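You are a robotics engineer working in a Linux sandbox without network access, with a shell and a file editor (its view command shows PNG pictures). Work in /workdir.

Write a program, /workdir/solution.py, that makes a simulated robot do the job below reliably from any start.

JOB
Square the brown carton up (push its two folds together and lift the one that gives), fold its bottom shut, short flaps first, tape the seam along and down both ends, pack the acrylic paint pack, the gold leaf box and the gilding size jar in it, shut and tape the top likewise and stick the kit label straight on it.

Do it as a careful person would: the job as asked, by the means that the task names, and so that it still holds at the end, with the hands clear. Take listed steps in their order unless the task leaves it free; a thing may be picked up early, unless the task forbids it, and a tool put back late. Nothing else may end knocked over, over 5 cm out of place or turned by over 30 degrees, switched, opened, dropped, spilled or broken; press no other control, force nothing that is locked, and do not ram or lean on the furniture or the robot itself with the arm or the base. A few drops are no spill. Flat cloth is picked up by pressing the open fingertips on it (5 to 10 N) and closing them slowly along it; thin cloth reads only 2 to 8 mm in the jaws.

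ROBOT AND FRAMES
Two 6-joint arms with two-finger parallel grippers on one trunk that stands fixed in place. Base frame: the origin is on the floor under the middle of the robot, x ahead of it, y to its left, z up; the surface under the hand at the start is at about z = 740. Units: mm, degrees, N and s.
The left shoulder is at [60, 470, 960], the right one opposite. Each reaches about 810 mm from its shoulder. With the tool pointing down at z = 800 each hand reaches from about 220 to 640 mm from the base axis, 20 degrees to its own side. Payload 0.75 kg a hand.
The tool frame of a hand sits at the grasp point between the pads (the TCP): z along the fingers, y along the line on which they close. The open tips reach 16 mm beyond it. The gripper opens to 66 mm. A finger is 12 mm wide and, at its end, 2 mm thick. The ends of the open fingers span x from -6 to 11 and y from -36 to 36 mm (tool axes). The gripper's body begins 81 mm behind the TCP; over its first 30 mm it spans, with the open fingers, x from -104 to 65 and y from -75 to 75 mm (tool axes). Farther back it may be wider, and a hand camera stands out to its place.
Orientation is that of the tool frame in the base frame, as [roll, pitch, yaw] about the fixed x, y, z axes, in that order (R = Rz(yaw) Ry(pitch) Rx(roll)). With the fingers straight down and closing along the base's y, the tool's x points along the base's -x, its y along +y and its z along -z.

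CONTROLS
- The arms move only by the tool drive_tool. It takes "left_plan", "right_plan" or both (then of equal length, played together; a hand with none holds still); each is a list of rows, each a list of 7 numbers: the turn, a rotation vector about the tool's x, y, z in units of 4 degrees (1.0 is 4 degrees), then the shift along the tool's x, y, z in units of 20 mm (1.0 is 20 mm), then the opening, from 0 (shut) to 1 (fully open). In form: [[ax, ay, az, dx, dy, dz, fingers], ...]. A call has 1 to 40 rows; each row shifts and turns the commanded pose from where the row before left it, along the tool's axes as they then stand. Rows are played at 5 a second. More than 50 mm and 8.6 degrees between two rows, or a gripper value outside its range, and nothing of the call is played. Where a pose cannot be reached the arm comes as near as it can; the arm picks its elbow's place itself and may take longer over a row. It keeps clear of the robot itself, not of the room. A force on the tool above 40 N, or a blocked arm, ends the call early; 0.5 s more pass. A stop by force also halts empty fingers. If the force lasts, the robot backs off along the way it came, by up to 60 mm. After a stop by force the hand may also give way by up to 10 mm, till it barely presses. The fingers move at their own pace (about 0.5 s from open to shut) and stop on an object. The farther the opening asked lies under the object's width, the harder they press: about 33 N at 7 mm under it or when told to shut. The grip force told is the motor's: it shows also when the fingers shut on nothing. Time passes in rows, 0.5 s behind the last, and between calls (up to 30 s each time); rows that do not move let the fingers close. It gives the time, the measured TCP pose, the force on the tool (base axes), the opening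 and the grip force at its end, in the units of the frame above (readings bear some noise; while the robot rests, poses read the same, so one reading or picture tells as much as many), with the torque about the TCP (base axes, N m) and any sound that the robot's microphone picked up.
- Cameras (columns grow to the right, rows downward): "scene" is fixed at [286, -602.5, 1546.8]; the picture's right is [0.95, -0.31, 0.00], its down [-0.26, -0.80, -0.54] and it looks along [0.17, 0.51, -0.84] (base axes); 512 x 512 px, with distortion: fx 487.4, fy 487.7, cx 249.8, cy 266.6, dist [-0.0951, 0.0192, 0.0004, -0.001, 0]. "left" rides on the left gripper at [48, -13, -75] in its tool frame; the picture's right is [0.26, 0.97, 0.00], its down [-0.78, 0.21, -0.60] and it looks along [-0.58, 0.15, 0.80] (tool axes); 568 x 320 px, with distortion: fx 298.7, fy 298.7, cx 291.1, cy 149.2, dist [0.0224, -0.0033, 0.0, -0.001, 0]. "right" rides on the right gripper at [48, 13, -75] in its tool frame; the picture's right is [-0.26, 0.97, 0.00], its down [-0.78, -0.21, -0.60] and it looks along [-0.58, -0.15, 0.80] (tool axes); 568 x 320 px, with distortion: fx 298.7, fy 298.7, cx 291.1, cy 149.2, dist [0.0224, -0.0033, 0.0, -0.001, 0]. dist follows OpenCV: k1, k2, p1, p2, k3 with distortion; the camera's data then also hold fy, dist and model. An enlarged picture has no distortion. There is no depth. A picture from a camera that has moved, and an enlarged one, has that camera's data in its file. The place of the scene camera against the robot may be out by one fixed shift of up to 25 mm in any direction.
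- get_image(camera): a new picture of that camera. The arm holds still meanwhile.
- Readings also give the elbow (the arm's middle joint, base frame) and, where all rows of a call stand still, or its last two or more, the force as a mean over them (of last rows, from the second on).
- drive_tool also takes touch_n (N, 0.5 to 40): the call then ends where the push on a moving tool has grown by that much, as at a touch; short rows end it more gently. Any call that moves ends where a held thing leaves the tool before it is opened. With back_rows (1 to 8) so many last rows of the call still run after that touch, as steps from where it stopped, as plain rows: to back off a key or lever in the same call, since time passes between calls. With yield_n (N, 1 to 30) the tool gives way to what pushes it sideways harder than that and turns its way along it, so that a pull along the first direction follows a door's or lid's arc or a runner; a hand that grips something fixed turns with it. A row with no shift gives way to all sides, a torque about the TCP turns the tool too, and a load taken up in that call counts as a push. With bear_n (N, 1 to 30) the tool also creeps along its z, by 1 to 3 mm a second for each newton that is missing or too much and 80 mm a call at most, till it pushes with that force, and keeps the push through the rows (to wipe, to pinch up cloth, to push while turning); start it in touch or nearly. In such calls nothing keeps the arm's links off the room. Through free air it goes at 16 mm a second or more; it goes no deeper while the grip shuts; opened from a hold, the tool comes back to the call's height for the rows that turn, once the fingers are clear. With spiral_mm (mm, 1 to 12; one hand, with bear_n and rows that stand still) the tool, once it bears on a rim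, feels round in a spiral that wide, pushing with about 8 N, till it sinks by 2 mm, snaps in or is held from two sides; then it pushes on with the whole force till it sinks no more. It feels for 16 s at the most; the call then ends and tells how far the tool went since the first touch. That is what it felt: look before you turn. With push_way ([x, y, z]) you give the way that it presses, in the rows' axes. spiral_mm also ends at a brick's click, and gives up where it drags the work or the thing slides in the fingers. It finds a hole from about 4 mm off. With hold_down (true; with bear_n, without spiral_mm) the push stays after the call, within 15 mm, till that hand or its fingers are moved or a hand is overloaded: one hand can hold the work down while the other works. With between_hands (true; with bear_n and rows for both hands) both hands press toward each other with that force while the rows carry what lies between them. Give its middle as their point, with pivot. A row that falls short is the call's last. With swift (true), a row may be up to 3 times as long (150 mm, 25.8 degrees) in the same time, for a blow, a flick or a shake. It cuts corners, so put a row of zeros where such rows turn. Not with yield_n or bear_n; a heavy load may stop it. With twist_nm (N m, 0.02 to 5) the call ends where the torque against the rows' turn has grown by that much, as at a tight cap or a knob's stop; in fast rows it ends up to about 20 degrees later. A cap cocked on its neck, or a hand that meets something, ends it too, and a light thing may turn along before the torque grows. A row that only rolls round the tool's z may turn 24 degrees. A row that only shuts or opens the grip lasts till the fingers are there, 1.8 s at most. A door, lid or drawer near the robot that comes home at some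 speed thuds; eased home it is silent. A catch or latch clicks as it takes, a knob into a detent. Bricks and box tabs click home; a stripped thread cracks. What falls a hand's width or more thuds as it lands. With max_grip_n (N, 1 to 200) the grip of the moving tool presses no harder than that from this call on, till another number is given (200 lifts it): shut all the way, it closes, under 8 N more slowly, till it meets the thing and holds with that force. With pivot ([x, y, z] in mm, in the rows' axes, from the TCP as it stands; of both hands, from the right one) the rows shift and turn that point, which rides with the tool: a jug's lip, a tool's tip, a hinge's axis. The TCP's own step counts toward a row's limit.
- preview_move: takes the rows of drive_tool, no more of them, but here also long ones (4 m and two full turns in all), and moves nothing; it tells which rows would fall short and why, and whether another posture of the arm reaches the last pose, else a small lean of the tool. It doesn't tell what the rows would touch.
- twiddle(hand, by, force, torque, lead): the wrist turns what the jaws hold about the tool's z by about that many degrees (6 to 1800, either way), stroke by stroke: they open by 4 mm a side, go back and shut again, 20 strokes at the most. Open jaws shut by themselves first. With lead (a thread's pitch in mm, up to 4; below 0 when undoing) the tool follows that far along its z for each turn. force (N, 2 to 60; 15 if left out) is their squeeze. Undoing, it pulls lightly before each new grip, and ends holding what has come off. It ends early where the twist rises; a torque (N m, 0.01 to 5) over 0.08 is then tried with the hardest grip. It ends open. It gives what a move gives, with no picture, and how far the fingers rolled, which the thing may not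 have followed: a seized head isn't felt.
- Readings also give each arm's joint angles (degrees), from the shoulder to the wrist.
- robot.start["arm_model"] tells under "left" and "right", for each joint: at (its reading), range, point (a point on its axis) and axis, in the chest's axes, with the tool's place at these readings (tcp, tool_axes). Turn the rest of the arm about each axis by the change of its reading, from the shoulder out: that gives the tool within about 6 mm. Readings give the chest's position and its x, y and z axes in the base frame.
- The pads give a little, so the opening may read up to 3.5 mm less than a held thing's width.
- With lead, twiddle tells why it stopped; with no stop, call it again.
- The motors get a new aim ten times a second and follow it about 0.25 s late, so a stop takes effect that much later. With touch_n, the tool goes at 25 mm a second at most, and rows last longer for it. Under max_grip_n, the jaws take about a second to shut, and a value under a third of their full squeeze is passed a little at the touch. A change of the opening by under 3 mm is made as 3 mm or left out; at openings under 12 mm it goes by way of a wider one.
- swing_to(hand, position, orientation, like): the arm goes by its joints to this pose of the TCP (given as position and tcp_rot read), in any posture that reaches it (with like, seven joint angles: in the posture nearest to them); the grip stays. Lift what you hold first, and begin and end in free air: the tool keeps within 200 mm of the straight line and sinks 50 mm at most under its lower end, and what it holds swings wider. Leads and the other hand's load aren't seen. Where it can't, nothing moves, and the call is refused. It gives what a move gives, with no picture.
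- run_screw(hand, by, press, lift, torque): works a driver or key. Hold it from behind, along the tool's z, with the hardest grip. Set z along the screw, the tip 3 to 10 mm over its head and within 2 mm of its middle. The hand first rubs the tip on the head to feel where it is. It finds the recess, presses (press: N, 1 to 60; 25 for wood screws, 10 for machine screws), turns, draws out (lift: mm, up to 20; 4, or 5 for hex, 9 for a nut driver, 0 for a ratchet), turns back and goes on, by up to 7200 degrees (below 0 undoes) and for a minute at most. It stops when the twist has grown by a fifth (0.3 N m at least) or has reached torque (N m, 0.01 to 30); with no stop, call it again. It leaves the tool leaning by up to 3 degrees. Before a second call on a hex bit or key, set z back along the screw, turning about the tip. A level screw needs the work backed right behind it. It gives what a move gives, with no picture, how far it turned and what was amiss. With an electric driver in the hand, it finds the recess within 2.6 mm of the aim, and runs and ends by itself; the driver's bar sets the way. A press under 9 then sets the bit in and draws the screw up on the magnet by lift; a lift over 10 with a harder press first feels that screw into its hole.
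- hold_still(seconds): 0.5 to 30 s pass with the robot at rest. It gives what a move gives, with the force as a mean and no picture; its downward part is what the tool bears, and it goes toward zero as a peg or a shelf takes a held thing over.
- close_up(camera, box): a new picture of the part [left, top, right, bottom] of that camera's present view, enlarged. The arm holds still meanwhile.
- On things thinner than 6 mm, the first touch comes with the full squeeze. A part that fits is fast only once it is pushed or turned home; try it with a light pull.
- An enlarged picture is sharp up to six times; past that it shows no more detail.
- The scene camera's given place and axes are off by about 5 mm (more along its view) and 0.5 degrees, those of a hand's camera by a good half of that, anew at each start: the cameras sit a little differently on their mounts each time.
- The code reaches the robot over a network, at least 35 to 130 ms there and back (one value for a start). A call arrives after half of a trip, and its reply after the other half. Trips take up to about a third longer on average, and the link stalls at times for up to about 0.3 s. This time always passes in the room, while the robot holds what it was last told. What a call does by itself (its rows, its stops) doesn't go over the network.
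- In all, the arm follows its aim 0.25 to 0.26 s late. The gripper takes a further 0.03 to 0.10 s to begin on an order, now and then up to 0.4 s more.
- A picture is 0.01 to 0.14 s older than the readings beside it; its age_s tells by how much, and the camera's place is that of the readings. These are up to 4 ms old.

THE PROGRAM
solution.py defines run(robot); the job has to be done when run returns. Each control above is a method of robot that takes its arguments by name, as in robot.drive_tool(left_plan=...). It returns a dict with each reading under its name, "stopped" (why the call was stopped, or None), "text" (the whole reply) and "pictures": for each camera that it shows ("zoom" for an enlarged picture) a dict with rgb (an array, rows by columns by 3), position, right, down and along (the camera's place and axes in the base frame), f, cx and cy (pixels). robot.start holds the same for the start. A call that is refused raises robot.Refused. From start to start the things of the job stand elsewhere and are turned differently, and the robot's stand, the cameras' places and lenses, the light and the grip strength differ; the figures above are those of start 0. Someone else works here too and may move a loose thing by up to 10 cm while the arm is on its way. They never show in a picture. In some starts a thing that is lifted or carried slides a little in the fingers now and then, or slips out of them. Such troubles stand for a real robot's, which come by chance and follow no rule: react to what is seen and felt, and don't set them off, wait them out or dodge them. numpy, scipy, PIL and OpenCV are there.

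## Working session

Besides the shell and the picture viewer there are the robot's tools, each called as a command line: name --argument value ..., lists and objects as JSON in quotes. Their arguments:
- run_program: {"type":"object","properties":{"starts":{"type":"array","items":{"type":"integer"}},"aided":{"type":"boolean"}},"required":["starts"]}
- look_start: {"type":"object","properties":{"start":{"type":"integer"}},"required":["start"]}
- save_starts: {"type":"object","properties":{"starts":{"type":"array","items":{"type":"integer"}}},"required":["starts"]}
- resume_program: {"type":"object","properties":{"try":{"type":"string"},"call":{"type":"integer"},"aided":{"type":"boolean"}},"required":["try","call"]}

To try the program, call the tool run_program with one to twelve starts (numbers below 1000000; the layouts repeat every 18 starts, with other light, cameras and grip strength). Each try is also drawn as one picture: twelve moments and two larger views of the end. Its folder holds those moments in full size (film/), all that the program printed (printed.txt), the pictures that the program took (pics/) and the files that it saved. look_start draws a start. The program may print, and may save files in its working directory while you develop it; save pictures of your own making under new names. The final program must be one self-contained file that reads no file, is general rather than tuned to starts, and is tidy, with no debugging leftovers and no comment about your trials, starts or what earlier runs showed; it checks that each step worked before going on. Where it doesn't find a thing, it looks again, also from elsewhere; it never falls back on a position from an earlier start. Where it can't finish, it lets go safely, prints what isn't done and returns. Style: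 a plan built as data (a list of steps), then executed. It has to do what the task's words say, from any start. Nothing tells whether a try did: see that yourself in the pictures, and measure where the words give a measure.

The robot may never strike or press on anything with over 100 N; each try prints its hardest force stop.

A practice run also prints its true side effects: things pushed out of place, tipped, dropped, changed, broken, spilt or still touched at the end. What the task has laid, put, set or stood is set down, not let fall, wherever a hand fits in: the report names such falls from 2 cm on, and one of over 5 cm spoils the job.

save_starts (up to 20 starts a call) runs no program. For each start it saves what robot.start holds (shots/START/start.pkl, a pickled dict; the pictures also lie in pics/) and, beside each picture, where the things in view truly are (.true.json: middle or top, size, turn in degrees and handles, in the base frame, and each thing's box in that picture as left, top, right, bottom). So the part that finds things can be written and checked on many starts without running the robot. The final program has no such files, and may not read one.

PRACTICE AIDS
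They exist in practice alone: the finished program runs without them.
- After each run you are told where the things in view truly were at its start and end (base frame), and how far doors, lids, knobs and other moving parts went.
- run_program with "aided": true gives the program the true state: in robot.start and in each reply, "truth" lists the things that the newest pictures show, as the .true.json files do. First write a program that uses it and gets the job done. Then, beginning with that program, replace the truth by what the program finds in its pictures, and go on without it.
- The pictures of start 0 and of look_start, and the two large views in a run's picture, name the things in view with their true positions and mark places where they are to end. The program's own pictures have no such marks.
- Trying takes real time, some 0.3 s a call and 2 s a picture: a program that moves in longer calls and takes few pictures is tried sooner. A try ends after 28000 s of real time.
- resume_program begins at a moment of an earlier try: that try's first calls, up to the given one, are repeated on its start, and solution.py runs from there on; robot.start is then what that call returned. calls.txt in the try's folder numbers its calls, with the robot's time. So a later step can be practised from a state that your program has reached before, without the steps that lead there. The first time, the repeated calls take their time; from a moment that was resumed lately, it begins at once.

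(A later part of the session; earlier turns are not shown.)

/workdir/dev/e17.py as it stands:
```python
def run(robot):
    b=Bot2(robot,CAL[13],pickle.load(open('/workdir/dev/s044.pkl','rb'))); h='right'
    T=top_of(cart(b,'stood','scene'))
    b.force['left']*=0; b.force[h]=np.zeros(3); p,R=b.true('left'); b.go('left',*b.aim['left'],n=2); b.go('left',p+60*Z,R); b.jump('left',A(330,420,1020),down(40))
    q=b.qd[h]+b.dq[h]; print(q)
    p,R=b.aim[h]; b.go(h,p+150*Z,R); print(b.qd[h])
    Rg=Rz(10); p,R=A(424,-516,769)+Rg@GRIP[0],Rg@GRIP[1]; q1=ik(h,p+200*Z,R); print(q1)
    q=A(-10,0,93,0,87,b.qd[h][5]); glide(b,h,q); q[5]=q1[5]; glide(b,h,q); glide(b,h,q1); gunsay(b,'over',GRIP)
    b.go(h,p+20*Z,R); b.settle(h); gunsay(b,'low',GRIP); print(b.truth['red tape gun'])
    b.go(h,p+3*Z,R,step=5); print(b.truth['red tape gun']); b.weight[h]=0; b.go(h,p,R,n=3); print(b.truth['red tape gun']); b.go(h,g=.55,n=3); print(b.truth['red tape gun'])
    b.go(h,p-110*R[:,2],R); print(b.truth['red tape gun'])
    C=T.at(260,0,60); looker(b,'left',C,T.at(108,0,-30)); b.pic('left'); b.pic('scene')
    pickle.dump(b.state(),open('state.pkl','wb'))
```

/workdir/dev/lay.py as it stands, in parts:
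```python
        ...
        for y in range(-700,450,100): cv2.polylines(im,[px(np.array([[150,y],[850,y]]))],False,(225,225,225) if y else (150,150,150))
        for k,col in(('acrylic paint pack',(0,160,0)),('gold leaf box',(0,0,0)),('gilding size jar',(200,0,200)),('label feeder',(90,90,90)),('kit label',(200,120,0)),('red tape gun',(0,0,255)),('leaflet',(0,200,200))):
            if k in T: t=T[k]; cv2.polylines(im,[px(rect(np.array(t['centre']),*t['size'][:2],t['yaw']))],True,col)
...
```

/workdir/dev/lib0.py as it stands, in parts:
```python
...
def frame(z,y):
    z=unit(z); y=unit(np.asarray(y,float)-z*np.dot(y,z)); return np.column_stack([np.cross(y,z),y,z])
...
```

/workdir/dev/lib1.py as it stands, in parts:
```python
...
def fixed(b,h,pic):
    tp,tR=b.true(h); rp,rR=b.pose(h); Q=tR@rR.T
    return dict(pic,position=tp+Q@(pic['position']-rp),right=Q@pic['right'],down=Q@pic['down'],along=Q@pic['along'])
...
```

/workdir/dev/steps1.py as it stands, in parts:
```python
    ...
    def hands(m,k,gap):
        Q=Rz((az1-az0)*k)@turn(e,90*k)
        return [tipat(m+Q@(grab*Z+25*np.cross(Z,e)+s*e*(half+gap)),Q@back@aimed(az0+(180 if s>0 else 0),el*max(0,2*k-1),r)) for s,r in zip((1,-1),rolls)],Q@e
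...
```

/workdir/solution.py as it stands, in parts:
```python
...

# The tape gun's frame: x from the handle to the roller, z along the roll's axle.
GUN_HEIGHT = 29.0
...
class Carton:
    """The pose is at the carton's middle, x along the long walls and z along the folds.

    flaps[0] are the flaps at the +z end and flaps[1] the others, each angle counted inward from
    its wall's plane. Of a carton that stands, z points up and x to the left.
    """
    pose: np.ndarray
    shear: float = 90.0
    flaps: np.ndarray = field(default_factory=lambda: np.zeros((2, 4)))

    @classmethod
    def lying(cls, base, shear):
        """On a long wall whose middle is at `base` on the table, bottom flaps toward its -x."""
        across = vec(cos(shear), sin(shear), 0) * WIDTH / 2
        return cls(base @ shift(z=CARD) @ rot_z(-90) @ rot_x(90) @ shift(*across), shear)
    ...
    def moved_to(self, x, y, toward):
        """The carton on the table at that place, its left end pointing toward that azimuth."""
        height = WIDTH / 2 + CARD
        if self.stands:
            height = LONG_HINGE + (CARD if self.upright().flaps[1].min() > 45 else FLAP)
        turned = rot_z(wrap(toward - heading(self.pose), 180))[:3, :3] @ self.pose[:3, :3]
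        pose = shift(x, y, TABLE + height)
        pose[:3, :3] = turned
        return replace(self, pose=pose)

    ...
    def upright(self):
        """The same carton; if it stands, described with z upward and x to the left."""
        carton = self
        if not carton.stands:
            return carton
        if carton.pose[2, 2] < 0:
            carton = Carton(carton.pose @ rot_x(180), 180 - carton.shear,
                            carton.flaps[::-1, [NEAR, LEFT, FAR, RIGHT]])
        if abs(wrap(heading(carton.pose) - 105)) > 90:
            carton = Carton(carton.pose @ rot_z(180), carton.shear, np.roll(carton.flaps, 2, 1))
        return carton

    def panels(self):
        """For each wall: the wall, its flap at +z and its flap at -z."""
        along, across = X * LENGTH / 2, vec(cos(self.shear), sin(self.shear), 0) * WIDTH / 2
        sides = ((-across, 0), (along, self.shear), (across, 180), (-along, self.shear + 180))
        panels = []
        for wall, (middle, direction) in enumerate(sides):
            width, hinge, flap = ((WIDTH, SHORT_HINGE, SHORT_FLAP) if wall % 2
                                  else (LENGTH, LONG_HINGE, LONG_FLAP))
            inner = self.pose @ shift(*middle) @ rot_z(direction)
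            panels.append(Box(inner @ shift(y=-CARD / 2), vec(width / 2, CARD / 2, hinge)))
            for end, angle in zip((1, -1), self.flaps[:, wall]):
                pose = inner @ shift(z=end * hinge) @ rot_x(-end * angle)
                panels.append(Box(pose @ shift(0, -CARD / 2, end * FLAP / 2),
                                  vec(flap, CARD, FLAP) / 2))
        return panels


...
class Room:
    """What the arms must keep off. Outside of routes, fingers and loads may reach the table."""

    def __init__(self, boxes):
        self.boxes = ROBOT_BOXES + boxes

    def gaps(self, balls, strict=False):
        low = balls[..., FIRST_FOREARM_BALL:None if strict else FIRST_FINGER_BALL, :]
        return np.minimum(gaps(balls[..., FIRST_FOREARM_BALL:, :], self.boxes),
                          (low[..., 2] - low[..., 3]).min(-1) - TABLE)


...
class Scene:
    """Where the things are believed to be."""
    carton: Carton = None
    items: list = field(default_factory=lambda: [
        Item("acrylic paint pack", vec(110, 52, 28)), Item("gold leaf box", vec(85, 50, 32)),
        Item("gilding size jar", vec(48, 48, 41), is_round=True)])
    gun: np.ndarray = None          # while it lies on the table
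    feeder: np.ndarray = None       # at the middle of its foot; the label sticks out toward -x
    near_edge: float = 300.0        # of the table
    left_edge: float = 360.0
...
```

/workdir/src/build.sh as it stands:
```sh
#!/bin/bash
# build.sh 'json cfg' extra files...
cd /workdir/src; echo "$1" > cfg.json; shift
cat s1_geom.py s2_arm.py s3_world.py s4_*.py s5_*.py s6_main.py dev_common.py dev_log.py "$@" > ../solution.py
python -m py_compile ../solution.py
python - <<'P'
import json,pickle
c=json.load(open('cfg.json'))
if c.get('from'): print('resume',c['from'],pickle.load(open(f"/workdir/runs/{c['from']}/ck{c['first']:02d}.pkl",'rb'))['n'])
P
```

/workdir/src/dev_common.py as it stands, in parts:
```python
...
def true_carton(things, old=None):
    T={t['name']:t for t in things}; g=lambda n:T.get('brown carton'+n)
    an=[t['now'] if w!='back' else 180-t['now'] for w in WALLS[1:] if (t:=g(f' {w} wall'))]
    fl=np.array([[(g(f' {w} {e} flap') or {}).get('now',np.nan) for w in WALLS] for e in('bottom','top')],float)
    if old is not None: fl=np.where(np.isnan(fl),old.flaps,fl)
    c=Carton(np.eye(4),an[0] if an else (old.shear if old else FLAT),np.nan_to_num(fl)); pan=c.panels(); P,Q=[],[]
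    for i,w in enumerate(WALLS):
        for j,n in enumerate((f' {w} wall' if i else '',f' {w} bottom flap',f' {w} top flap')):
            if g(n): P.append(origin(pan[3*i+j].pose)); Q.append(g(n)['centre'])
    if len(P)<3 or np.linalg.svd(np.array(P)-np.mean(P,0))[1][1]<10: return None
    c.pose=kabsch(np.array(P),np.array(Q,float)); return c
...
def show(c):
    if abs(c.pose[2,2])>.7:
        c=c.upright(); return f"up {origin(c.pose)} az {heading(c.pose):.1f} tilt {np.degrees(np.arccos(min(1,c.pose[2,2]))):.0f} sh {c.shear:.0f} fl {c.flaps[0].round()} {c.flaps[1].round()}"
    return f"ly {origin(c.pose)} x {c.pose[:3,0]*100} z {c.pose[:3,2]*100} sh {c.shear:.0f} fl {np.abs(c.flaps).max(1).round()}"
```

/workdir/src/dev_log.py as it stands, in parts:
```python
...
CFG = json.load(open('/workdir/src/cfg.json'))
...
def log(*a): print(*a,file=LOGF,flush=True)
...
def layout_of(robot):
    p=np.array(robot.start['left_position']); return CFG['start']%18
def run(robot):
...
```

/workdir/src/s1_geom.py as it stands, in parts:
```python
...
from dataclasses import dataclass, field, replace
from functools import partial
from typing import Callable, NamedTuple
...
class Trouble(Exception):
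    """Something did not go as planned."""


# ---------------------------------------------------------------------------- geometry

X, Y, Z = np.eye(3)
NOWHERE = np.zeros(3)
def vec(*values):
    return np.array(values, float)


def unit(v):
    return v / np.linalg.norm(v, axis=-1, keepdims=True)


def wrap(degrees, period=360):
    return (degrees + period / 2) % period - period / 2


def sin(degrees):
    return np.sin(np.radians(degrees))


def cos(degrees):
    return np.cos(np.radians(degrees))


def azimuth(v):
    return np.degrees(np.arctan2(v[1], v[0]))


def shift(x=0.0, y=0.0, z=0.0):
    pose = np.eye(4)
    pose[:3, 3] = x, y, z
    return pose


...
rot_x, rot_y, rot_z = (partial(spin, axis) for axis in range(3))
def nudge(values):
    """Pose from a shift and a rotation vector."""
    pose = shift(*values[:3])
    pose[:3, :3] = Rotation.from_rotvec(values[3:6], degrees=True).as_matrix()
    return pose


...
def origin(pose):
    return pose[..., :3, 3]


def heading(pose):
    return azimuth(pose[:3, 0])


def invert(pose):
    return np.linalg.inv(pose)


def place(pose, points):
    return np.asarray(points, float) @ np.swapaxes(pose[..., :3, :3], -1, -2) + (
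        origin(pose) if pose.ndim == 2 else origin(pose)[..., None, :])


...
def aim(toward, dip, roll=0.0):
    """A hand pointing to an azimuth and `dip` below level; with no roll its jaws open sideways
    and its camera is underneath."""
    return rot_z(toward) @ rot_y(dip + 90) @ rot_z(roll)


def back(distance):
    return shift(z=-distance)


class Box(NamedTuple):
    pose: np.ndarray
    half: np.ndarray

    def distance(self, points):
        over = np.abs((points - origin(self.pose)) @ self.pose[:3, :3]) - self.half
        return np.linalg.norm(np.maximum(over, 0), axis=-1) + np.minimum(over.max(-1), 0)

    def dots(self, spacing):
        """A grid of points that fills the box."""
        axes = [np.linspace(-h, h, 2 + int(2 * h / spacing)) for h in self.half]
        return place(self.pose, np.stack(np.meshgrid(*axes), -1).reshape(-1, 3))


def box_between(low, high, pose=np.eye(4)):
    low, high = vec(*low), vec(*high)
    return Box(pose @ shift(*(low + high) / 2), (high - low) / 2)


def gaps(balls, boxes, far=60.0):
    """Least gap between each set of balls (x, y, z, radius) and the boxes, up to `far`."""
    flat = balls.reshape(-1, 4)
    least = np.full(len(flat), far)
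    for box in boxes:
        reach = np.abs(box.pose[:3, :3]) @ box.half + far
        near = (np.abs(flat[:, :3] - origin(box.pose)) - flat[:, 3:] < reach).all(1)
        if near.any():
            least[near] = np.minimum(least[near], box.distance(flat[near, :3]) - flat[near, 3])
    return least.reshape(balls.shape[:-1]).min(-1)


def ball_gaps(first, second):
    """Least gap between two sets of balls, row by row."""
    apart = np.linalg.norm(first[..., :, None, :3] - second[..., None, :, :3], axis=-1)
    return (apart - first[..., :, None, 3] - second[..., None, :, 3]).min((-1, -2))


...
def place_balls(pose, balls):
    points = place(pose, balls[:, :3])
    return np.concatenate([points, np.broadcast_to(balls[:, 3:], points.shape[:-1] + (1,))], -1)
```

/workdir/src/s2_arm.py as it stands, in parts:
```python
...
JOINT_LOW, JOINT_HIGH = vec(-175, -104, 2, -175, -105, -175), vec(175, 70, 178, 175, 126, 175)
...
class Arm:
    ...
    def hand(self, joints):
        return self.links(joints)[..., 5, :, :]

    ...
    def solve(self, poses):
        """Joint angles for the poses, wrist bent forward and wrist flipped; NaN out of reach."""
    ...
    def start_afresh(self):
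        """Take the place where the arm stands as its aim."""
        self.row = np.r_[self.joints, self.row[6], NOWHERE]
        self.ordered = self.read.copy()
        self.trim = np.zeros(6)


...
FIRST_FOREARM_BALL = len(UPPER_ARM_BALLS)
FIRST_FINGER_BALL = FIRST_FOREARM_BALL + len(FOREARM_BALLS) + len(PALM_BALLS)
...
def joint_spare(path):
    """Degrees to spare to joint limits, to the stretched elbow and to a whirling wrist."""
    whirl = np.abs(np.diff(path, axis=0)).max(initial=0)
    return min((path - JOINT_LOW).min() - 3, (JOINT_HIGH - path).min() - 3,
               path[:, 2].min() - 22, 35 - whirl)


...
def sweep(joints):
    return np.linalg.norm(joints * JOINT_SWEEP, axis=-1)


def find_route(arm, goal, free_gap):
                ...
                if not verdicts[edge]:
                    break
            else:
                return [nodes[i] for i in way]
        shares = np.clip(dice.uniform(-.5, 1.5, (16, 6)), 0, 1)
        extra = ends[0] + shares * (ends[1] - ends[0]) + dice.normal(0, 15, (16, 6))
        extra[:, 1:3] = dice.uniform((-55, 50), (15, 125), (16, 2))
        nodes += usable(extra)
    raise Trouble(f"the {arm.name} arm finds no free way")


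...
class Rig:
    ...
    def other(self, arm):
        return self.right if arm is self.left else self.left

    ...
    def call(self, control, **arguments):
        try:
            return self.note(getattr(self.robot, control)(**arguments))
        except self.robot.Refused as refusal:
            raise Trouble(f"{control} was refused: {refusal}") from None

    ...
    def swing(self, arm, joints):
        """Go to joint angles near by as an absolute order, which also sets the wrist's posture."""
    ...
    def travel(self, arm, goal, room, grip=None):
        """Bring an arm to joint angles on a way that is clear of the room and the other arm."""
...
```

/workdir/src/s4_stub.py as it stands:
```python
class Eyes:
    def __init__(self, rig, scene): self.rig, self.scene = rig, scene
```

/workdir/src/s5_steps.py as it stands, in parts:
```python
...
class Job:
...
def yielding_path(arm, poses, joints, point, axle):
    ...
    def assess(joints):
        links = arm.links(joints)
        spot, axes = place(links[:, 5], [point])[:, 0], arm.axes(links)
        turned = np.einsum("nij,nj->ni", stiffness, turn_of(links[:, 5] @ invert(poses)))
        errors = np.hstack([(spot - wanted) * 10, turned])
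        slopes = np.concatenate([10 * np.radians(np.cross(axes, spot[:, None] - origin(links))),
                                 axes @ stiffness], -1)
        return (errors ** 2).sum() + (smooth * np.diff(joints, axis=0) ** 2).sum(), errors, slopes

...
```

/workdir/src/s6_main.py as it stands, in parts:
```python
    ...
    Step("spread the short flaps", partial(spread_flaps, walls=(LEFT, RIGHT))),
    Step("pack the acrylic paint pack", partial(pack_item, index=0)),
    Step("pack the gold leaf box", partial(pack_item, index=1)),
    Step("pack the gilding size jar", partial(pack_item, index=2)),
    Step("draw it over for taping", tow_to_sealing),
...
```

```bash
cd /workdir/src; cp -r /workdir/src /workdir/dev/src_v1; git init -q . 2>/dev/null; mv s4_stub.py dev_stub.py
python - <<'P'
import re
s=open('s1_geom.py').read()
a=s.index('class Box(NamedTuple):'); b=s.index('def gaps(')
s=s[:a]+'''class Box(NamedTuple):
    """A box or, if it is round, the cylinder about its z axis."""
    pose: np.ndarray
    half: np.ndarray
    colour: str = ""
    is_round: bool = False

    def moved(self, motion):
        return self._replace(pose=motion @ self.pose)

    def distance(self, points):
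        local = np.abs((points - origin(self.pose)) @ self.pose[:3, :3])
        if self.is_round:
            local[..., 0], local[..., 1] = np.hypot(local[..., 0], local[..., 1]), 0
        over = local - self.half
        return np.linalg.norm(np.maximum(over, 0), axis=-1) + np.minimum(over.max(-1), 0)

    def dots(self, spacing):
        """A grid of points that fills the box."""
        axes = [np.linspace(-h, h, 2 + int(2 * h / spacing)) for h in self.half]
        local = np.stack(np.meshgrid(*axes), -1).reshape(-1, 3)
        if self.is_round:
            local[:, :2] /= np.maximum(np.hypot(*local[:, :2].T) / self.half[0], 1)[:, None]
        return place(self.pose, local)


def box_between(low, high, colour="", is_round=False):
    low, high = vec(*low), vec(*high)
    return Box(shift(*(low + high) / 2), (high - low) / 2, colour, is_round)


def drum(centre, radius, height, colour):
    return Box(shift(*centre), vec(radius, radius, height / 2), colour, True)


'''+s[b:]
open('s1_geom.py','w').write(s)
P
cat > s4_1pic.py <<'P'
# ---------------------------------------------------------------------------- pictures

# Ranges of warmth (red over blue), greenness and lightness: logarithms, less the table's.
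COLOURS = {"table": ((-1, .2), (-.11, .11), (-1.1, .35)),
           "card": ((.72, 4), (-.15, .7), (-1.7, 2)),
           "green": ((-1, .8), (.11, 2), (-3, 2)),
           "black": ((-1, 1.3), (-.2, .15), (-5, -.7)),
           "pale": ((-1, .72), (-.12, .12), (-.6, 3)),
           "white": ((-1, .56), (-.12, .12), (-.1, 3)),
           "red": ((.4, 4), (-2, -.2), (-3, 2)),
           "orange": ((1.2, 4), (-.2, 2), (-3, 2))}
COLOUR_BLUR = vec(.12, .06, .2)
TONES = np.array([(1, 0, -1), (-.5, 1, -.5), (0, 1, 0)], np.float32)


def tones_of(rgb):
    return np.log(cv2.GaussianBlur(rgb.astype(np.float32), (0, 0), .8) + 6) @ TONES.T


class Camera:
    def __init__(self, name, arm, shot):
        self.name, self.arm = name, arm
        self.error = np.zeros(6)        # shift and turn from where it is said to be
        self.mount = np.eye(4) if arm is None else invert(arm.hand(arm.read)) @ said_pose(shot)
        tones = tones_of(shot["rgb"]).reshape(-1, 3)
        lit = tones[tones[:, 2] > np.percentile(tones[:, 2], 30)]
        self.table_tone = np.median(lit[lit[:, 0] < np.percentile(lit[:, 0], 3) + .15], 0)


def said_pose(shot):
    pose = shift(*shot["position"])
    axes = np.transpose([shot["right"], shot["down"], shot["along"]])
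    pose[:3, :3] = Rotation.from_matrix(axes).as_matrix()
    return pose


class Picture:
    """A picture without distortion, in which the robot's own body counts as hidden."""

    def __init__(self, camera, shot, body):
        self.camera, self.said = camera, said_pose(shot)
        self.read = camera.arm.read.copy() if camera.arm else None
        self.lens = np.array([(shot["f"], 0, shot["cx"]),
                              (0, shot.get("fy", shot["f"]), shot["cy"]), (0, 0, 1)])
        straighten = partial(cv2.undistort, cameraMatrix=self.lens,
                             distCoeffs=vec(*shot.get("dist", [0] * 5)))
        self.tones = tones_of(straighten(shot["rgb"])) - camera.table_tone
        shown = straighten(np.full(self.tones.shape[:2], 255, np.uint8)) // 255
        for x, y, z, radius in place_balls(invert(self.pose), body):
            if z > radius + 15:
                spot = self.pixels(vec(x, y, z))
                size = shot["f"] * (radius + 4 + z / 100) * math.hypot(x, y, z) / z ** 2
                cv2.circle(shown, spot.round().astype(int), int(size), 0, -1)
        self.shown = cv2.erode(shown, np.ones((5, 5), np.uint8), borderValue=0).astype(np.float32)
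        self.masks = {}

    @property
    def pose(self):
        arm = self.camera.arm
        said = arm.hand(self.read + arm.offsets) @ self.camera.mount if arm else self.said
        return said @ nudge(self.camera.error)

    def pixels(self, points):
        """Where points, given in the camera's frame, show."""
        return (points / np.maximum(points[..., 2:], 1)) @ self.lens[:2].T

    def mask(self, colour):
        """For each pixel, from 0 to 1, how surely it has that colour."""
        if colour not in self.masks:
            low, high = np.transpose(COLOURS[colour])
            within = np.minimum(self.tones - low, high - self.tones) / COLOUR_BLUR
            sure = np.clip(.5 + within.min(-1), 0, 1).astype(np.float32)
            self.masks[colour] = sure if colour == "table" else sure * (1 - self.mask("table"))
        return self.masks[colour]

    def sample(self, layer, points):
        """Values of a layer at rows of points, given in the camera's frame."""
        return cv2.remap(layer, self.pixels(points).astype(np.float32), None, cv2.INTER_LINEAR)

    def shares(self, colour, points):
        """How surely each of the points has the colour; NaN where it is hidden."""
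        rows = place(invert(self.pose), points.reshape(-1, 3)).reshape(len(points), -1, 3)
        sure = np.where(self.sample(self.shown, rows) > .9, self.sample(self.mask(colour), rows), np.nan)
        return sure.reshape(points.shape[:-1])

    def find_edges(self, colour, points, normals, reach):
        """Along each normal: how far away the colour ends, if it ends there, and if that shows."""
        def line(offsets):
            return points[:, None] + offsets[..., None] * normals[:, None]

        steps, window = np.linspace(-reach, reach, 41), np.linspace(-4, 4, 17)
        pixel = points[:, 2:] / self.lens[0, 0]
        shown = self.sample(self.shown, line(steps))
        sure = self.sample(self.mask(colour), line(steps))
        offsets = steps[np.cumsum((sure - .5) * shown, 1).argmax(1)]
        for _ in range(2):
            near = line(offsets[:, None] + pixel * window)
            tones = self.sample(self.tones, near) * (1, 1.5, .3)
            outer = tones[:, -3:].mean(1)
            step = tones[:, :3].mean(1) - outer
            mix = np.einsum("nij,nj->ni", tones - outer[:, None], step / (step ** 2).sum(1)[:, None].clip(1e-3))
            offsets = offsets + (mix.clip(0, 1).mean(1) - .5) * 8.5 * pixel[:, 0]
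        sure = self.sample(self.mask(colour), near)
        found = (sure[:, :4].mean(1) - sure[:, -4:].mean(1) > .4) & (self.sample(self.shown, near).min(1) > .9)
        return offsets, found, shown[:, 20] > .9


# ---------------------------------------------------------------------------- outlines

def stretched(box):
    """The matrix that stretches the unit box to this one."""
    return box.pose * np.r_[box.half, 1]


@cache
def unit_prism(is_round):
    """Face normals, and first and last points of the edges, of the unit box or cylinder."""
    sides = 24 if is_round else 4
    angles = np.arange(sides) * 360 / sides
    ring = np.c_[cos(angles), sin(angles), np.zeros(sides)]
    corners = place(rot_z(180 / sides), ring) / cos(180 / sides)
    following = np.roll(corners, 1, 0)
    return (np.vstack([ring, Z, -Z]), np.vstack([corners + Z, corners - Z, corners - Z]),
            np.vstack([following + Z, following - Z, corners + Z]))


def first_hits(boxes, eye, points):
    """For the rays from the eye through the points: the box met first (or -1), and how far on."""
    depths = []
    for box in boxes:
        faces, inward = unit_prism(box.is_round)[0], invert(stretched(box))
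        start = place(inward, eye)
        rates = (place(inward, points) - start) @ faces.T + 1e-12
        crossings = (1 - faces @ start) / rates
        enter = np.where(rates < 0, crossings, -np.inf).max(1)
        leave = np.where(rates > 0, crossings, np.inf).min(1)
        depths.append(np.where((enter < leave) & (enter > 0), enter, np.inf))
    return np.where(np.isfinite(np.min(depths, 0)), np.argmin(depths, 0), -1), np.min(depths, 0)


class Outline(NamedTuple):
    """Spots at which a colour ends, each fixed on one of the boxes."""
    owners: np.ndarray
    spots: np.ndarray
    normals: np.ndarray
    colours: np.ndarray

    def on(self, boxes):
        frames = np.array([stretched(box) for box in boxes])[self.owners]
        return np.einsum("nij,nj->ni", frames[:, :3, :3], self.spots) + origin(frames)

    def only(self, keep):
        return Outline(*(column[keep] for column in self))


def outline_of(boxes, eye, width, screens=(), spacing=8):
    """The outline as seen from the eye, where the colour and its surround are `width` wide."""
    columns = []
    for index, box in enumerate(boxes):
        _, firsts, lasts = unit_prism(box.is_round)
        runs = (lasts - firsts) * box.half
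        counts = np.round(np.linalg.norm(runs, axis=1) / spacing + .4 * box.is_round).astype(int)
        edges = np.repeat(np.arange(len(runs)), counts)
        shares = (np.arange(len(edges)) - (np.cumsum(counts) - counts)[edges] + .5) / counts[edges]
        spots = firsts[edges] + shares[:, None] * (lasts - firsts)[edges]
        points = place(stretched(box), spots)
        normals = unit(np.cross(runs[edges] @ box.pose[:3, :3].T, points - eye))
        normals *= np.sign(((points - origin(box.pose)) * normals).sum(1))[:, None]
        columns.append((np.full(len(edges), index), spots, normals, np.full(len(edges), box.colour)))
    outline = Outline(*map(np.concatenate, zip(*columns)))
    outline = outline.only(outline.colours != "")
    solids = list(boxes) + [screen._replace(colour="") for screen in screens]
    colours = np.array([box.colour for box in solids] + [""])
    for offset in (.3, -.5, width / 2, width, -width / 2):
        hits, depths = first_hits(solids, eye, outline.on(boxes) + offset * outline.normals)
        same = colours[hits] == outline.colours
        outline = outline.only(same if offset < 0 else ~same & (depths > .97))
    return outline


class Fit(NamedTuple):
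    values: np.ndarray
    matched: int        # spots of the outline that were found where they should be
    shown: int          # spots that were in view

    @property
    def share(self):
        return self.matched / max(self.shown, 12)


def fit(pictures, sketch, spread, reaches, screens=()):
    """Values for which the boxes of `sketch(values)` match their outlines in the pictures.

    `spread` says how far each value may be expected to lie from zero.
    """
    free, values = np.flatnonzero(spread), np.zeros(len(spread))
    for reach in reaches:
        trials = []
        for change in [*np.eye(len(spread))[free] * .1, 0]:
            trials.append((sketch(values + change), [invert(picture.pose) for picture in pictures]))
        boxes = trials[-1][0]
        slopes, offsets, shown = [np.zeros((0, len(free)))], [[]], 0
        for i, picture in enumerate(pictures):
            outline = outline_of(boxes, origin(picture.pose), max(reach, 4), screens)
            for colour in set(outline.colours):
                own = outline.only(outline.colours == colour)
                points = np.array([place(views[i], own.on(varied)) for varied, views in trials])
                normals = own.normals @ picture.pose[:3, :3]
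                offset, found, visible = picture.find_edges(colour, points[-1], normals, reach)
                slopes.append(((points[:-1] - points[-1]) * normals).sum(-1).T[found] * 10)
                offsets.append(offset[found])
                shown += visible.sum()
        slopes, offsets = np.vstack(slopes), np.concatenate(offsets)
        step, misses = np.zeros(len(free)), offsets
        for scale in np.geomspace(reach, max(reach / 4, 1), 8):
            weights = 1 / (1 + (misses / scale) ** 2) ** 2 / max(reach, 3) ** 2
            step = np.linalg.solve((slopes.T * weights) @ slopes + np.diag(spread[free] ** -2.0),
                                   (slopes.T * weights) @ offsets - values[free] / spread[free] ** 2)
            misses = offsets - slopes @ step
        values[free] += step
    return Fit(values, int((np.abs(misses) < 2.5).sum()), int(shown))


def search(pictures, boxes, low, high, turns, grain, count=3):
    """The likeliest motions along the table that bring the boxes onto their outlines.

    The first box's middle is tried between `low` and `high`, turned by up to `turns` either way.
    """
    pivot = origin(boxes[0].pose)
    spots = np.stack(np.meshgrid(*(np.arange(a, b + 1, grain) for a, b in zip(low, high)), pivot[2:]), -1)
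    spots = spots.reshape(-1, 3)
    patch = (spots[:, None] + grain * np.array([NOWHERE, X, -X, Y, -Y]))
    spots = spots[np.any([(p.shares(boxes[0].colour, patch) > .5).sum(1) > 1 for p in pictures], 0)]
    if not len(spots):
        return []
    radius = max(np.linalg.norm(box.dots(1e3)[:, :2] - pivot[:2], axis=1).max() for box in boxes)
    angles = np.linspace(-turns, turns, 1 + 2 * math.ceil(math.radians(turns) * radius / grain))
    cells, scores = np.unique(spots // 150, axis=0, return_inverse=True)[1], np.zeros((len(angles), len(spots)))
    for (i, angle), cell in itertools.product(enumerate(angles), set(cells)):
        group = spots[cells == cell]
        turned = [box.moved(shift(*group.mean(0)) @ rot_z(angle) @ shift(*-pivot)) for box in boxes]
        contrasts = [np.zeros((len(group), 0))]
        for picture in pictures:
            outline = outline_of(turned, origin(picture.pose), 2 * grain, spacing=2 * grain)
            for colour in set(outline.colours):
                own = outline.only(outline.colours == colour)
                points = own.on(turned) + (group - group.mean(0))[:, None]
                contrasts.append(picture.shares(colour, points - grain * own.normals)
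                                 - picture.shares(colour, points + grain * own.normals))
        contrasts = np.hstack(contrasts)
        scores[i, cells == cell] = np.nansum(contrasts, 1) / (np.isfinite(contrasts).sum(1) + 6)
    motions = []
    while len(motions) < count and scores.max() > .15:
        i, j = np.unravel_index(scores.argmax(), scores.shape)
        motions.append(shift(*spots[j]) @ rot_z(angles[i]) @ shift(*-pivot))
        scores[np.ix_(np.abs(angles - angles[i]) < 25, np.linalg.norm(spots - spots[j], axis=1) < 3 * grain)] = 0
    return motions


P
sed -i 's/^from functools import partial/from functools import cache, partial/' s1_geom.py
```

```text
(no output)
```

```bash
cd /workdir/src; cat > s3_world.py <<'P'
# ---------------------------------------------------------------------------- the things

TABLE = 740.0
LENGTH, WIDTH, CARD, FLAP = 210.0, 150.0, 3.5, 76.0
LONG_HINGE, SHORT_HINGE = 50.5, 47.0            # from the carton's middle
LONG_FLAP, SHORT_FLAP = 204.0, 142.0
FAR, LEFT, NEAR, RIGHT = range(4)               # the walls of a carton that stands
FLAT = 2.0                                      # angle between the walls of the flat carton

ROBOT_BOXES = [box_between((-260, -640, 700), (195, 640, 835))] + [
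    box_between((-20, y - 80, 835), (140, y + 80, 990)) for y in (-470, 470)]
# Till the table has been looked over: anything low in front, anything tall at the back.
UNSEEN = [box_between((200, -800, 0), (900, 600, 860)), box_between((620, -800, 0), (900, 600, 1100))]

# The label sticks out of the feeder toward its -x.
LABEL_LENGTH, LABEL_WIDTH, LABEL_EDGE, FEEDER_HEIGHT = 114.0, 76.0, -83.0, 75.0
LABEL = Box(shift(), vec(LABEL_LENGTH / 2, LABEL_WIDTH / 2, .2), "white")
FEEDER = [LABEL.moved(shift(LABEL_EDGE + LABEL_LENGTH / 2, 0, FEEDER_HEIGHT)),
          box_between((-59, -60, 0), (59, 60, FEEDER_HEIGHT - .5))]

LEAFLET = [box_between((0, -175, 0), (2, 175, 380), "white").moved(rot_y(20)),
           box_between((10, -175, 0), (200, 175, 5))]

# The tape gun's frame: x from the handle to the roller, z along the roll's axle.
GUN_HEIGHT, GUN_WEIGHT = 29.0, 4.0
ROLL, ROLLER, BLADE = vec(33, 7.5, 0), vec(141, -50, 1), vec(129.5, -23.5, 1)
ROLLER_RADIUS = 12.5
GUN = [drum(ROLL, 38, 52, "red"), drum(ROLL, 55, 48, "orange"),
       box_between((-153, -29, -20), (-33, -7, 20), "red"), box_between((80, -63, -29), (154, -15, 29))]
GUN_BALLS = np.array(
    [(*(ROLL + 28 * vec(cos(a), sin(a), 0)), 31) for a in range(0, 360, 45)]
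    + [(x, -18, 0, 20) for x in range(-138, -20, 28)]
    + [(x, y, z, 14) for x, y in ((141, -50), (122, -32), (100, -35)) for z in (-15, 15)], float)


@dataclass
class Thing:
    """A rigid thing. It has no pose till it is found, nor while it is held or packed."""
    name: str
    shape: list
    grain: float = 9.0          # steps in which to search for it
    turns: float = 180.0        # how far from its usual heading it can look different
    height: float = 0.0         # of its frame over the table
    pose: np.ndarray = None

    @property
    def spread(self):
        return vec(15, 15, 10 if self.turns else 0)

    def boxes(self):
        return [] if self.pose is None else [box.moved(self.pose) for box in self.shape]

    def at(self, pose):
        return replace(self, pose=pose)

    def varied(self, values):
        return self.at(shift(*values[:2]) @ self.pose @ rot_z(values[2]))


@dataclass
class Item(Thing):
    """A thing to pack; its frame is at the middle of its foot, x along its length."""
    spot: tuple = ()            # where it goes in the carton, but for the signs
    slot: np.ndarray = None     # its pose in the carton, once it is packed

    @classmethod
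    def sized(cls, name, size, colour, spot, is_round=False):
        box = Box(shift(z=size[2] / 2), vec(*size) / 2, colour, is_round)
        return cls(name, [box], turns=0 if is_round else 90, spot=spot)

    @property
    def size(self):
        return 2 * self.shape[0].half

    def box(self, pose=None):
        return self.shape[0].moved(self.pose if pose is None else pose)


@dataclass
class Carton:
    """The pose is at the carton's middle, x along the long walls and z along the folds.

    flaps[0] are the flaps at the +z end and flaps[1] the others, each angle counted inward from
    its wall's plane. Of a carton that stands, z points up and x to the left; of one that lies,
    y points up.
    """
    pose: np.ndarray
    shear: float = 90.0
    flaps: np.ndarray = field(default_factory=lambda: np.zeros((2, 4)))
    name, grain, turns = "carton", 14.0, 45.0

    @classmethod
    def lying(cls, base, shear):
        """On a long wall whose middle is at `base` on the table, +z toward the base's -x."""
        across = vec(cos(shear), sin(shear), 0) * WIDTH / 2
        return cls(base @ shift(z=CARD) @ rot_z(-90) @ rot_x(90) @ shift(*across), shear)

    @property
    def base(self):
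        return self.pose @ invert(Carton.lying(np.eye(4), self.shear).pose)

    @property
    def stands(self):
        return abs(self.pose[2, 2]) > .7

    @property
    def spread(self):
        """How far a look may correct the place, the heading, the shear and each flap."""
        if self.shear < 20:
            return np.r_[15, 15, 8, np.zeros(9)]
        loose = (self.flaps < 60) * (vec(12, 1.5) if self.stands else vec(4, 4))[:, None]
        return np.r_[15, 15, 8, 4, loose.ravel()]

    def at(self, pose):
        return replace(self, pose=pose)

    def varied(self, values):
        shear = self.shear + values[3]
        if self.stands:
            pose = shift(*values[:2]) @ self.pose @ rot_z(values[2])
        else:
            pose = Carton.lying(shift(*values[:2]) @ self.base @ rot_z(values[2]), shear).pose
        return Carton(pose, shear, self.flaps + values[4:].reshape(2, 4))

    def moved_to(self, x, y, toward):
        """The carton on the table at that place, its left end pointing toward that azimuth."""
        height = WIDTH / 2 + CARD
        if self.stands:
            height = LONG_HINGE + (CARD / 2 if self.upright().flaps[1].min() > 45 else FLAP)
        turned = rot_z(wrap(toward - heading(self.pose), 180))[:3, :3] @ self.pose[:3, :3]
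        pose = shift(x, y, TABLE + height)
        pose[:3, :3] = turned
        return self.at(pose)

    def tipped(self):
        return self.at(self.pose @ rot_x(math.copysign(90, self.pose[1, 0])))

    def with_flaps(self, walls, angle):
        flaps = self.flaps.copy()
        flaps[0, list(walls)] = angle
        return replace(self, flaps=flaps)

    def upright(self):
        """The same carton; if it stands, described with z upward and x to the left."""
        carton = self
        if not carton.stands:
            return carton
        if carton.pose[2, 2] < 0:
            carton = Carton(carton.pose @ rot_x(180), 180 - carton.shear,
                            carton.flaps[::-1, [NEAR, LEFT, FAR, RIGHT]])
        if abs(wrap(heading(carton.pose) - 105)) > 90:
            carton = Carton(carton.pose @ rot_z(180), carton.shear, np.roll(carton.flaps, 2, 1))
        return carton

    def boxes(self):
        """For each wall: the wall, its flap at +z and its flap at -z."""
        along, across = X * LENGTH / 2, vec(cos(self.shear), sin(self.shear), 0) * WIDTH / 2
        sides = ((-across, 0), (along, self.shear), (across, 180), (-along, self.shear + 180))
        panels = []
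        for wall, (middle, direction) in enumerate(sides):
            width, hinge, flap = ((WIDTH, SHORT_HINGE, SHORT_FLAP) if wall % 2
                                  else (LENGTH, LONG_HINGE, LONG_FLAP))
            plane = self.pose @ shift(*middle) @ rot_z(direction) @ shift(y=-CARD / 2)
            panels.append(Box(plane, vec(width / 2, CARD / 2, hinge), "card"))
            for end, angle in zip((1, -1), self.flaps[:, wall]):
                pose = plane @ shift(z=end * hinge) @ rot_x(-end * angle) @ shift(z=end * FLAP / 2)
                panels.append(Box(pose, vec(flap, CARD, FLAP) / 2, "card"))
        return panels


class Room:
    """What the arms must keep off. Outside of routes, fingers and loads may reach the table."""

    def __init__(self, boxes):
        self.boxes = ROBOT_BOXES + boxes

    def gaps(self, balls, strict=False):
        low = balls[..., FIRST_FOREARM_BALL:None if strict else FIRST_FINGER_BALL, :]
        return np.minimum(gaps(balls[..., FIRST_FOREARM_BALL:, :], self.boxes),
                          (low[..., 2] - low[..., 3]).min(-1) - TABLE)


class Scene:
    """Where the things are believed to be."""

    def __init__(self):
        self.carton = None
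        self.items = [Item.sized("acrylic paint pack", (110, 52, 28), "green", (38, 0)),
                      Item.sized("gold leaf box", (85, 50, 32), "black", (38, 22)),
                      Item.sized("gilding size jar", (48, 48, 41), "pale", (38, 46), is_round=True)]
        self.gun = Thing("tape gun", GUN, turns=80, height=GUN_HEIGHT)
        self.feeder = Thing("label feeder", FEEDER, turns=60)
        self.leaflet = Thing("leaflet", LEAFLET, grain=20, turns=20)
        self.unseen = UNSEEN
        self.near_edge = self.left_edge = None      # of the table

    def things(self):
        return [thing for thing in (self.carton, self.gun, self.feeder, self.leaflet, *self.items)
                if thing is not None and thing.pose is not None]

    def loose_items(self):
        return [item for item in self.items if item.pose is not None]

    def boxes(self, *but):
        left_out = [thing.name for thing in but]
        return [box for thing in self.things() if thing.name not in left_out for box in thing.boxes()]

    def room(self, *but):
        return Room(self.unseen + self.boxes(*but))


P
cat > s4_2eyes.py <<'P'
# ---------------------------------------------------------------------------- looking

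TABLE_LOW, TABLE_HIGH = vec(220, -720), vec(760, 480)       # where things may lie
SURE = .5                                                   # share of an outline that must match
LOOKS = np.array([aim(toward, dip, roll) for toward in range(0, 360, 30)
                  for dip in (42, 56, 70, 84) for roll in range(0, 360, 45)])
RESTS = [vec(outward, lean, elbow, 0, 75, 0) for outward in (10, -25, -60, -85)
         for lean, elbow in ((-35, 125), (-15, 95), (-50, 150))]
JOINT_ERROR, HAND_CAMERA_ERROR, SCENE_CAMERA_ERROR = (
    vec(1, 1, 1, 2.5, 2.5, 2.5), vec(2, 2, 2, .3, .3, .3), vec(14, 14, 14, .5, .5, .5))


def middle_of(boxes):
    corners = np.vstack([box.dots(1e3) for box in boxes])
    return (corners.min(0) + corners.max(0)) / 2


class Sighting(NamedTuple):
    thing: object
    fit: Fit


class Eyes:
    """Finds the things with the cameras, moving the arms to see or to let see."""

    def __init__(self, rig, scene):
        self.rig, self.scene = rig, scene
        shots = rig.robot.start["pictures"]
        self.fixed = Camera("scene", None, shots["scene"])
        self.hands = {arm: Camera(arm.name, arm, shots[arm.name]) for arm in rig.arms}
        self.wide = Picture(self.fixed, shots["scene"], self.body())

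    def body(self):
        return np.vstack([arm.body() for arm in self.rig.arms])

    def snap(self, camera):
        shot = self.rig.call("get_image", camera=camera.name)["pictures"][camera.name]
        return Picture(camera, shot, self.body())

    def zoom(self, point, radius):
        """The fixed camera's picture of what lies round the point."""
        local = place(invert(self.wide.pose), point)
        limit = len(self.wide.shown)
        half = np.clip(self.wide.lens[0, 0] * radius / local[2], limit / 10, limit / 2)
        spot = self.wide.pixels(local).clip(half, limit - half)
        reply = self.rig.call("close_up", camera="scene", box=np.r_[spot - half, spot + half].round().tolist())
        return Picture(self.fixed, reply["pictures"]["zoom"], self.body())

    def viewpoints(self, arm, point, distances):
        """Joint angles, clear of everything, with which the hand's camera looks at the point."""
        poses = np.vstack([shift(*point) @ LOOKS @ back(distance) for distance in distances])
        joints = arm.solve(poses @ invert(self.hands[arm].mount))[0]
        joints = joints[((joints > JOINT_LOW + 10) & (joints < JOINT_HIGH - 10)).all(1)
                        & (joints[:, 2] > 30) & (np.abs(joints[:, 3]) < 100) & (joints[:, 4] > 20)]
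        return self.clear(arm, joints)

    def clear(self, arm, joints):
        balls = arm.balls(joints, 1.0)
        return joints[(self.scene.room().gaps(balls, strict=True) > 35)
                      & (ball_gaps(balls, self.rig.other(arm).body()) > 50)]

    def take_place(self, arm, choices, point, radius):
        """Go to the nearest of the joint angles that leave the fixed camera its view."""
        eye = origin(self.wide.pose)
        rays = point + radius * np.vstack([NOWHERE, np.eye(3), -np.eye(3)[:2]]) - eye
        balls = arm.balls(choices, 1.0)
        aside = np.linalg.norm(np.cross(balls[..., None, :3] - eye, unit(rays)), axis=-1)
        blocked = (aside < balls[..., 3:] + 10).any(1).mean(1)
        costs = sweep(choices - arm.joints) + 1200 * blocked
        for joints in choices[np.argsort(costs)[:4]]:
            try:
                return self.rig.travel(arm, joints, self.scene.room(), 1.0)
            except NoWay:
                continue
        raise Trouble(f"the {arm.name} arm cannot get to a place to look from")

    def rest(self, arm, point, radius=150):
        self.take_place(arm, self.clear(arm, np.array(RESTS)), point, radius)

    def face(self, arm, point, radius):
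        """A picture of what lies round the point from that hand; none if it cannot get there."""
        choices = self.viewpoints(arm, point, np.maximum(vec(2.2, 2.7) * radius, 250))
        if not len(choices):
            self.rest(arm, point, radius)
            return []
        self.take_place(arm, choices, point, radius)
        return [self.snap(self.hands[arm])]

    def views(self, point, radius, arms):
        pictures = [picture for arm in arms for picture in self.face(arm, point, radius)]
        return pictures + [self.zoom(point, radius + 100)]

    def refine(self, thing, pictures, reaches=(16, 9, 5, 3)):
        result = fit(pictures, lambda values: thing.varied(values).boxes(), thing.spread, reaches,
                     ROBOT_BOXES + self.scene.boxes(thing))
        return Sighting(thing.varied(result.values), result)

    def locate(self, thing, pictures, low=TABLE_LOW, high=TABLE_HIGH):
        """The best match for the thing between two corners on the table, or None."""
        motions = search(pictures, thing.boxes(), low, high, thing.turns, thing.grain)
        sightings = [self.refine(thing.at(motion @ thing.pose), pictures) for motion in motions]
        return max(sightings, key=lambda sighting: sighting.fit.share, default=None)

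    def calibration_views(self, arm, point, count=11):
        """Pictures of the point from postures that differ as much as they can."""
        choices, chosen = self.viewpoints(arm, point, (330, 400, 470)), [arm.joints]
        while len(chosen) <= count:
            apart = np.linalg.norm((choices[:, None] - chosen) * vec(2, 2, 1.5, 1, 1, .6), axis=-1)
            chosen.append(choices[apart.min(1).argmax()])
        chosen, pictures = chosen[1:], []
        while chosen:
            joints = chosen.pop(np.argmin(sweep(np.array(chosen) - arm.joints)))
            try:
                self.rig.travel(arm, joints, self.scene.room(), 1.0)
            except NoWay:
                continue
            pictures.append(self.snap(self.hands[arm]))
        return pictures

    def calibrate(self, carton, pictures):
        """Find the errors of joints and cameras with which all pictures show one flat carton."""
        def sketch(values):
            rows = values[12:].reshape(5, 6).copy()
            self.fixed.error = rows[0]
            for i, (arm, camera) in enumerate(self.hands.items()):
                arm.offsets, camera.error = rows[1 + i], rows[3 + i]
            return carton.varied(values[:12]).boxes()

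        spread = np.r_[2 * carton.spread, SCENE_CAMERA_ERROR, JOINT_ERROR, JOINT_ERROR,
                       HAND_CAMERA_ERROR, HAND_CAMERA_ERROR]
        result = fit(pictures, sketch, spread, (55, 40, 25, 14, 8, 5, 3, 3), ROBOT_BOXES)
        sketch(result.values)
        return Sighting(carton.varied(result.values[:12]), result)


P
python - <<'P'
s=open('s1_geom.py').read()
s=s.replace('''    """Something did not go as planned."""
''','''    """Something did not go as planned."""


class NoWay(Trouble):
    """An arm cannot get to where it is wanted."""
''')
open('s1_geom.py','w').write(s)
s=open('s2_arm.py').read()
s=s.replace('raise Trouble(f"the {arm.name} arm finds no free way")','raise NoWay(f"the {arm.name} arm finds no free way")')
open('s2_arm.py','w').write(s)
P
cat > /tmp/collect.py <<'P'


REC=[]
_P=Picture.__init__
def _init(s,camera,shot,body):
    _P(s,camera,shot,body); s.index=len(REC); REC.append(dict(cam=camera.name,shot=shot,body=body,read=s.read,tag=TAG[0]))
Picture.__init__=_init
TAG=['start']
def run(robot):
    import traceback
    t0=time.time(); job=Job(robot); E=job.eyes; rig=job.rig; truth={t['name']:t for t in robot.start.get('truth',[])}
    try:
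        for a in rig.arms: rig.swing(a,a.joints)
        mid=vec(430,-130,TABLE); TAG[0]='first'
        pics=E.views(mid,190,rig.arms)
        guess=Carton.lying(shift(430,-100,TABLE),FLAT)
        S=[E.locate(guess,[p]) for p in pics]
        for s in S: log(None if s is None else (show(s.thing),s.fit.matched,s.fit.shown),time.time()-t0)
        c=max((s for s in S if s),key=lambda s:s.fit.matched*s.fit.share).thing; mid=origin(c.pose); TAG[0]='cal'; pics=[]
        for a in rig.arms:
            E.rest(rig.other(a),mid); pics+=E.calibration_views(a,mid); log(a.name,len(pics),time.time()-t0)
        E.rest(a,mid); pics.append(E.zoom(mid,230))
        s=E.calibrate(c,pics); log(show(s.thing),s.fit.matched,s.fit.shown,time.time()-t0); log(s.fit.values[12:].reshape(5,6))
        log('true',show(true_carton(TRUTH.values()))); 
        for a in rig.arms: a.start_afresh()
        TAG[0]='survey'; E.snap(E.fixed)
        for a,p,r in((job.left,(400,80),150),(job.left,(420,280),150),(job.right,(460,-470),160),(job.right,(600,-200),200)): E.face(a,vec(*p,TABLE),r)
        if CFG.get('peek'):
            E.rest(job.right,mid); TAG[0]='peek'
            eye=origin(E.wide.pose); p=vec(400,100,1150); d=eye-p
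            P=np.array([shift(*p)@aim(azimuth(d),-np.degrees(np.arctan2(d[2],np.hypot(*d[:2]))),r)@invert(E.hands[job.left].mount) for r in range(0,360,30)])
            Q=job.left.solve(P)[0]; Q=[q for q in Q if joint_spare(q[None])>0]; rig.travel(job.left,Q[0],job.scene.room()); E.snap(E.hands[job.left])
        pickle.dump(dict(rec=REC,truth=TRUTH,start={k:v for k,v in robot.start.items()},guess=c.__dict__,values=s.fit.values),open('rec.pkl','wb'))
    except Exception: log(traceback.format_exc(limit=-3))
    log('done',NCALL[0],LAST['time'],time.time()-t0)
P
sed -i 's/c.panels()/c.boxes()/' dev_common.py; ./build.sh '{"start":13,"peek":1}' /tmp/collect.py
```

```text
(no output)
```

run_program --starts '[13]' --aided true

```text
start 13: the program ran to its end; ended at 210 s after 72 calls; force stops 0; side effects: none; picture: runs/058_start13/film.png
truly, at the start (base frame, mm): brown carton middle [410.0, -125.0, 742.0], turned -90.0 degrees; acrylic paint pack middle [320.0, 199.0, 754.0], turned 149.0 degrees; brown carton inside top [365.0, -125.0, 818.0], turned -90.0 degrees; gold leaf box middle [301.0, 39.0, 756.0], turned 50.0 degrees; gilding size jar middle [423.0, 211.0, 760.0], turned 166.0 degrees; kit label middle [505.0, 90.0, 815.0], turned -90.0 degrees; brown carton left bottom flap middle [325.0, -95.0, 748.0], turned to 0.0 degrees (shut 90.0, open 0.0); brown carton front bottom flap middle [321.0, -125.0, 742.0], turned to 0.0 degrees (shut 90.0, open 0.0); brown carton left wall middle [410.0, -95.0, 748.0], turned to 2.0 degrees (shut 90.0, open 0.0); brown carton back bottom flap middle [321.0, -275.0, 751.0], turned to 0.0 degrees (shut 90.0, open 0.0); brown carton back wall middle [410.0, -275.0, 751.0], turned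 to 178.0 degrees (shut 90.0, open 0.0); brown carton right bottom flap middle [325.0, -305.0, 744.0], turned to -0.0 degrees (shut 90.0, open 0.0); brown carton left top flap middle [495.0, -95.0, 748.0], turned to 0.0 degrees (shut 90.0, open 0.0); label feeder middle [531.0, 90.0, 777.0], turned -90.0 degrees; brown carton front top flap middle [499.0, -125.0, 742.0], turned to 0.0 degrees (shut 90.0, open 0.0); brown carton right wall middle [410.0, -305.0, 744.0], turned to 2.0 degrees (shut 90.0, open 0.0)
truly, at the end (base frame, mm): acrylic paint pack middle [320.0, 199.0, 754.0], turned 149.0 degrees; brown carton inside top [365.0, -125.0, 818.0], turned -90.0 degrees; gold leaf box middle [301.0, 39.0, 756.0], turned 50.0 degrees; gilding size jar middle [423.0, 211.0, 760.0], turned 166.0 degrees; kit label middle [505.0, 90.0, 815.0], turned -90.0 degrees; red tape gun middle [424.0, -516.0, 769.0], turned 10.0 degrees; brown carton right wall middle [410.0, -305.0, 744.0], turned to 2.0 degrees (shut 90.0, open 0.0); brown carton back wall middle [410.0, -275.0, 751.0], turned to 178.0 degrees (shut 90.0, open 0.0); brown carton right top flap middle [495.0, -305.0, 744.0], turned to -0.0 degrees (shut 90.0, open 0.0); brown carton right bottom flap middle [325.0, -305.0, 744.0], turned to -0.0 degrees (shut 90.0, open 0.0); brown carton back top flap middle [499.0, -275.0, 751.0], turned to 0.0 degrees (shut 90.0, open 0.0); brown carton back bottom flap middle [321.0, -275.0, 751.0], turned to 0.0 degrees (shut 90.0, open 0.0); label feeder middle [531.0, 90.0, 777.0], turned -90.0 degrees
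truly, parts that move: brown carton left bottom flap turns from 90 (shut) to 0 (open) degrees: 0 at the start, 0 to 0 on the way, 0 at the end; brown carton front bottom flap turns from 90 (shut) to 0 (open) degrees: 0 at the start, 0 to 0 on the way, 0 at the end; brown carton left wall turns from 90 (shut) to 0 (open) degrees: 2 at the start, 2 to 2 on the way, 2 at the end; brown carton back bottom flap turns from 90 (shut) to 0 (open) degrees: 0 at the start, 0 to 0 on the way, 0 at the end; brown carton back wall turns from 90 (shut) to 0 (open) degrees: 178 at the start, 178 to 178 on the way, 178 at the end; brown carton right bottom flap turns from 90 (shut) to 0 (open) degrees: -0 at the start, -0 to -0 on the way, -0 at the end; brown carton left top flap turns from 90 (shut) to 0 (open) degrees: 0 at the start, 0 to 0 on the way, 0 at the end; brown carton front top flap turns from 90 (shut) to 0 (open) degrees: 0 at the start, 0 to 0 on the way, 0 at the end
```

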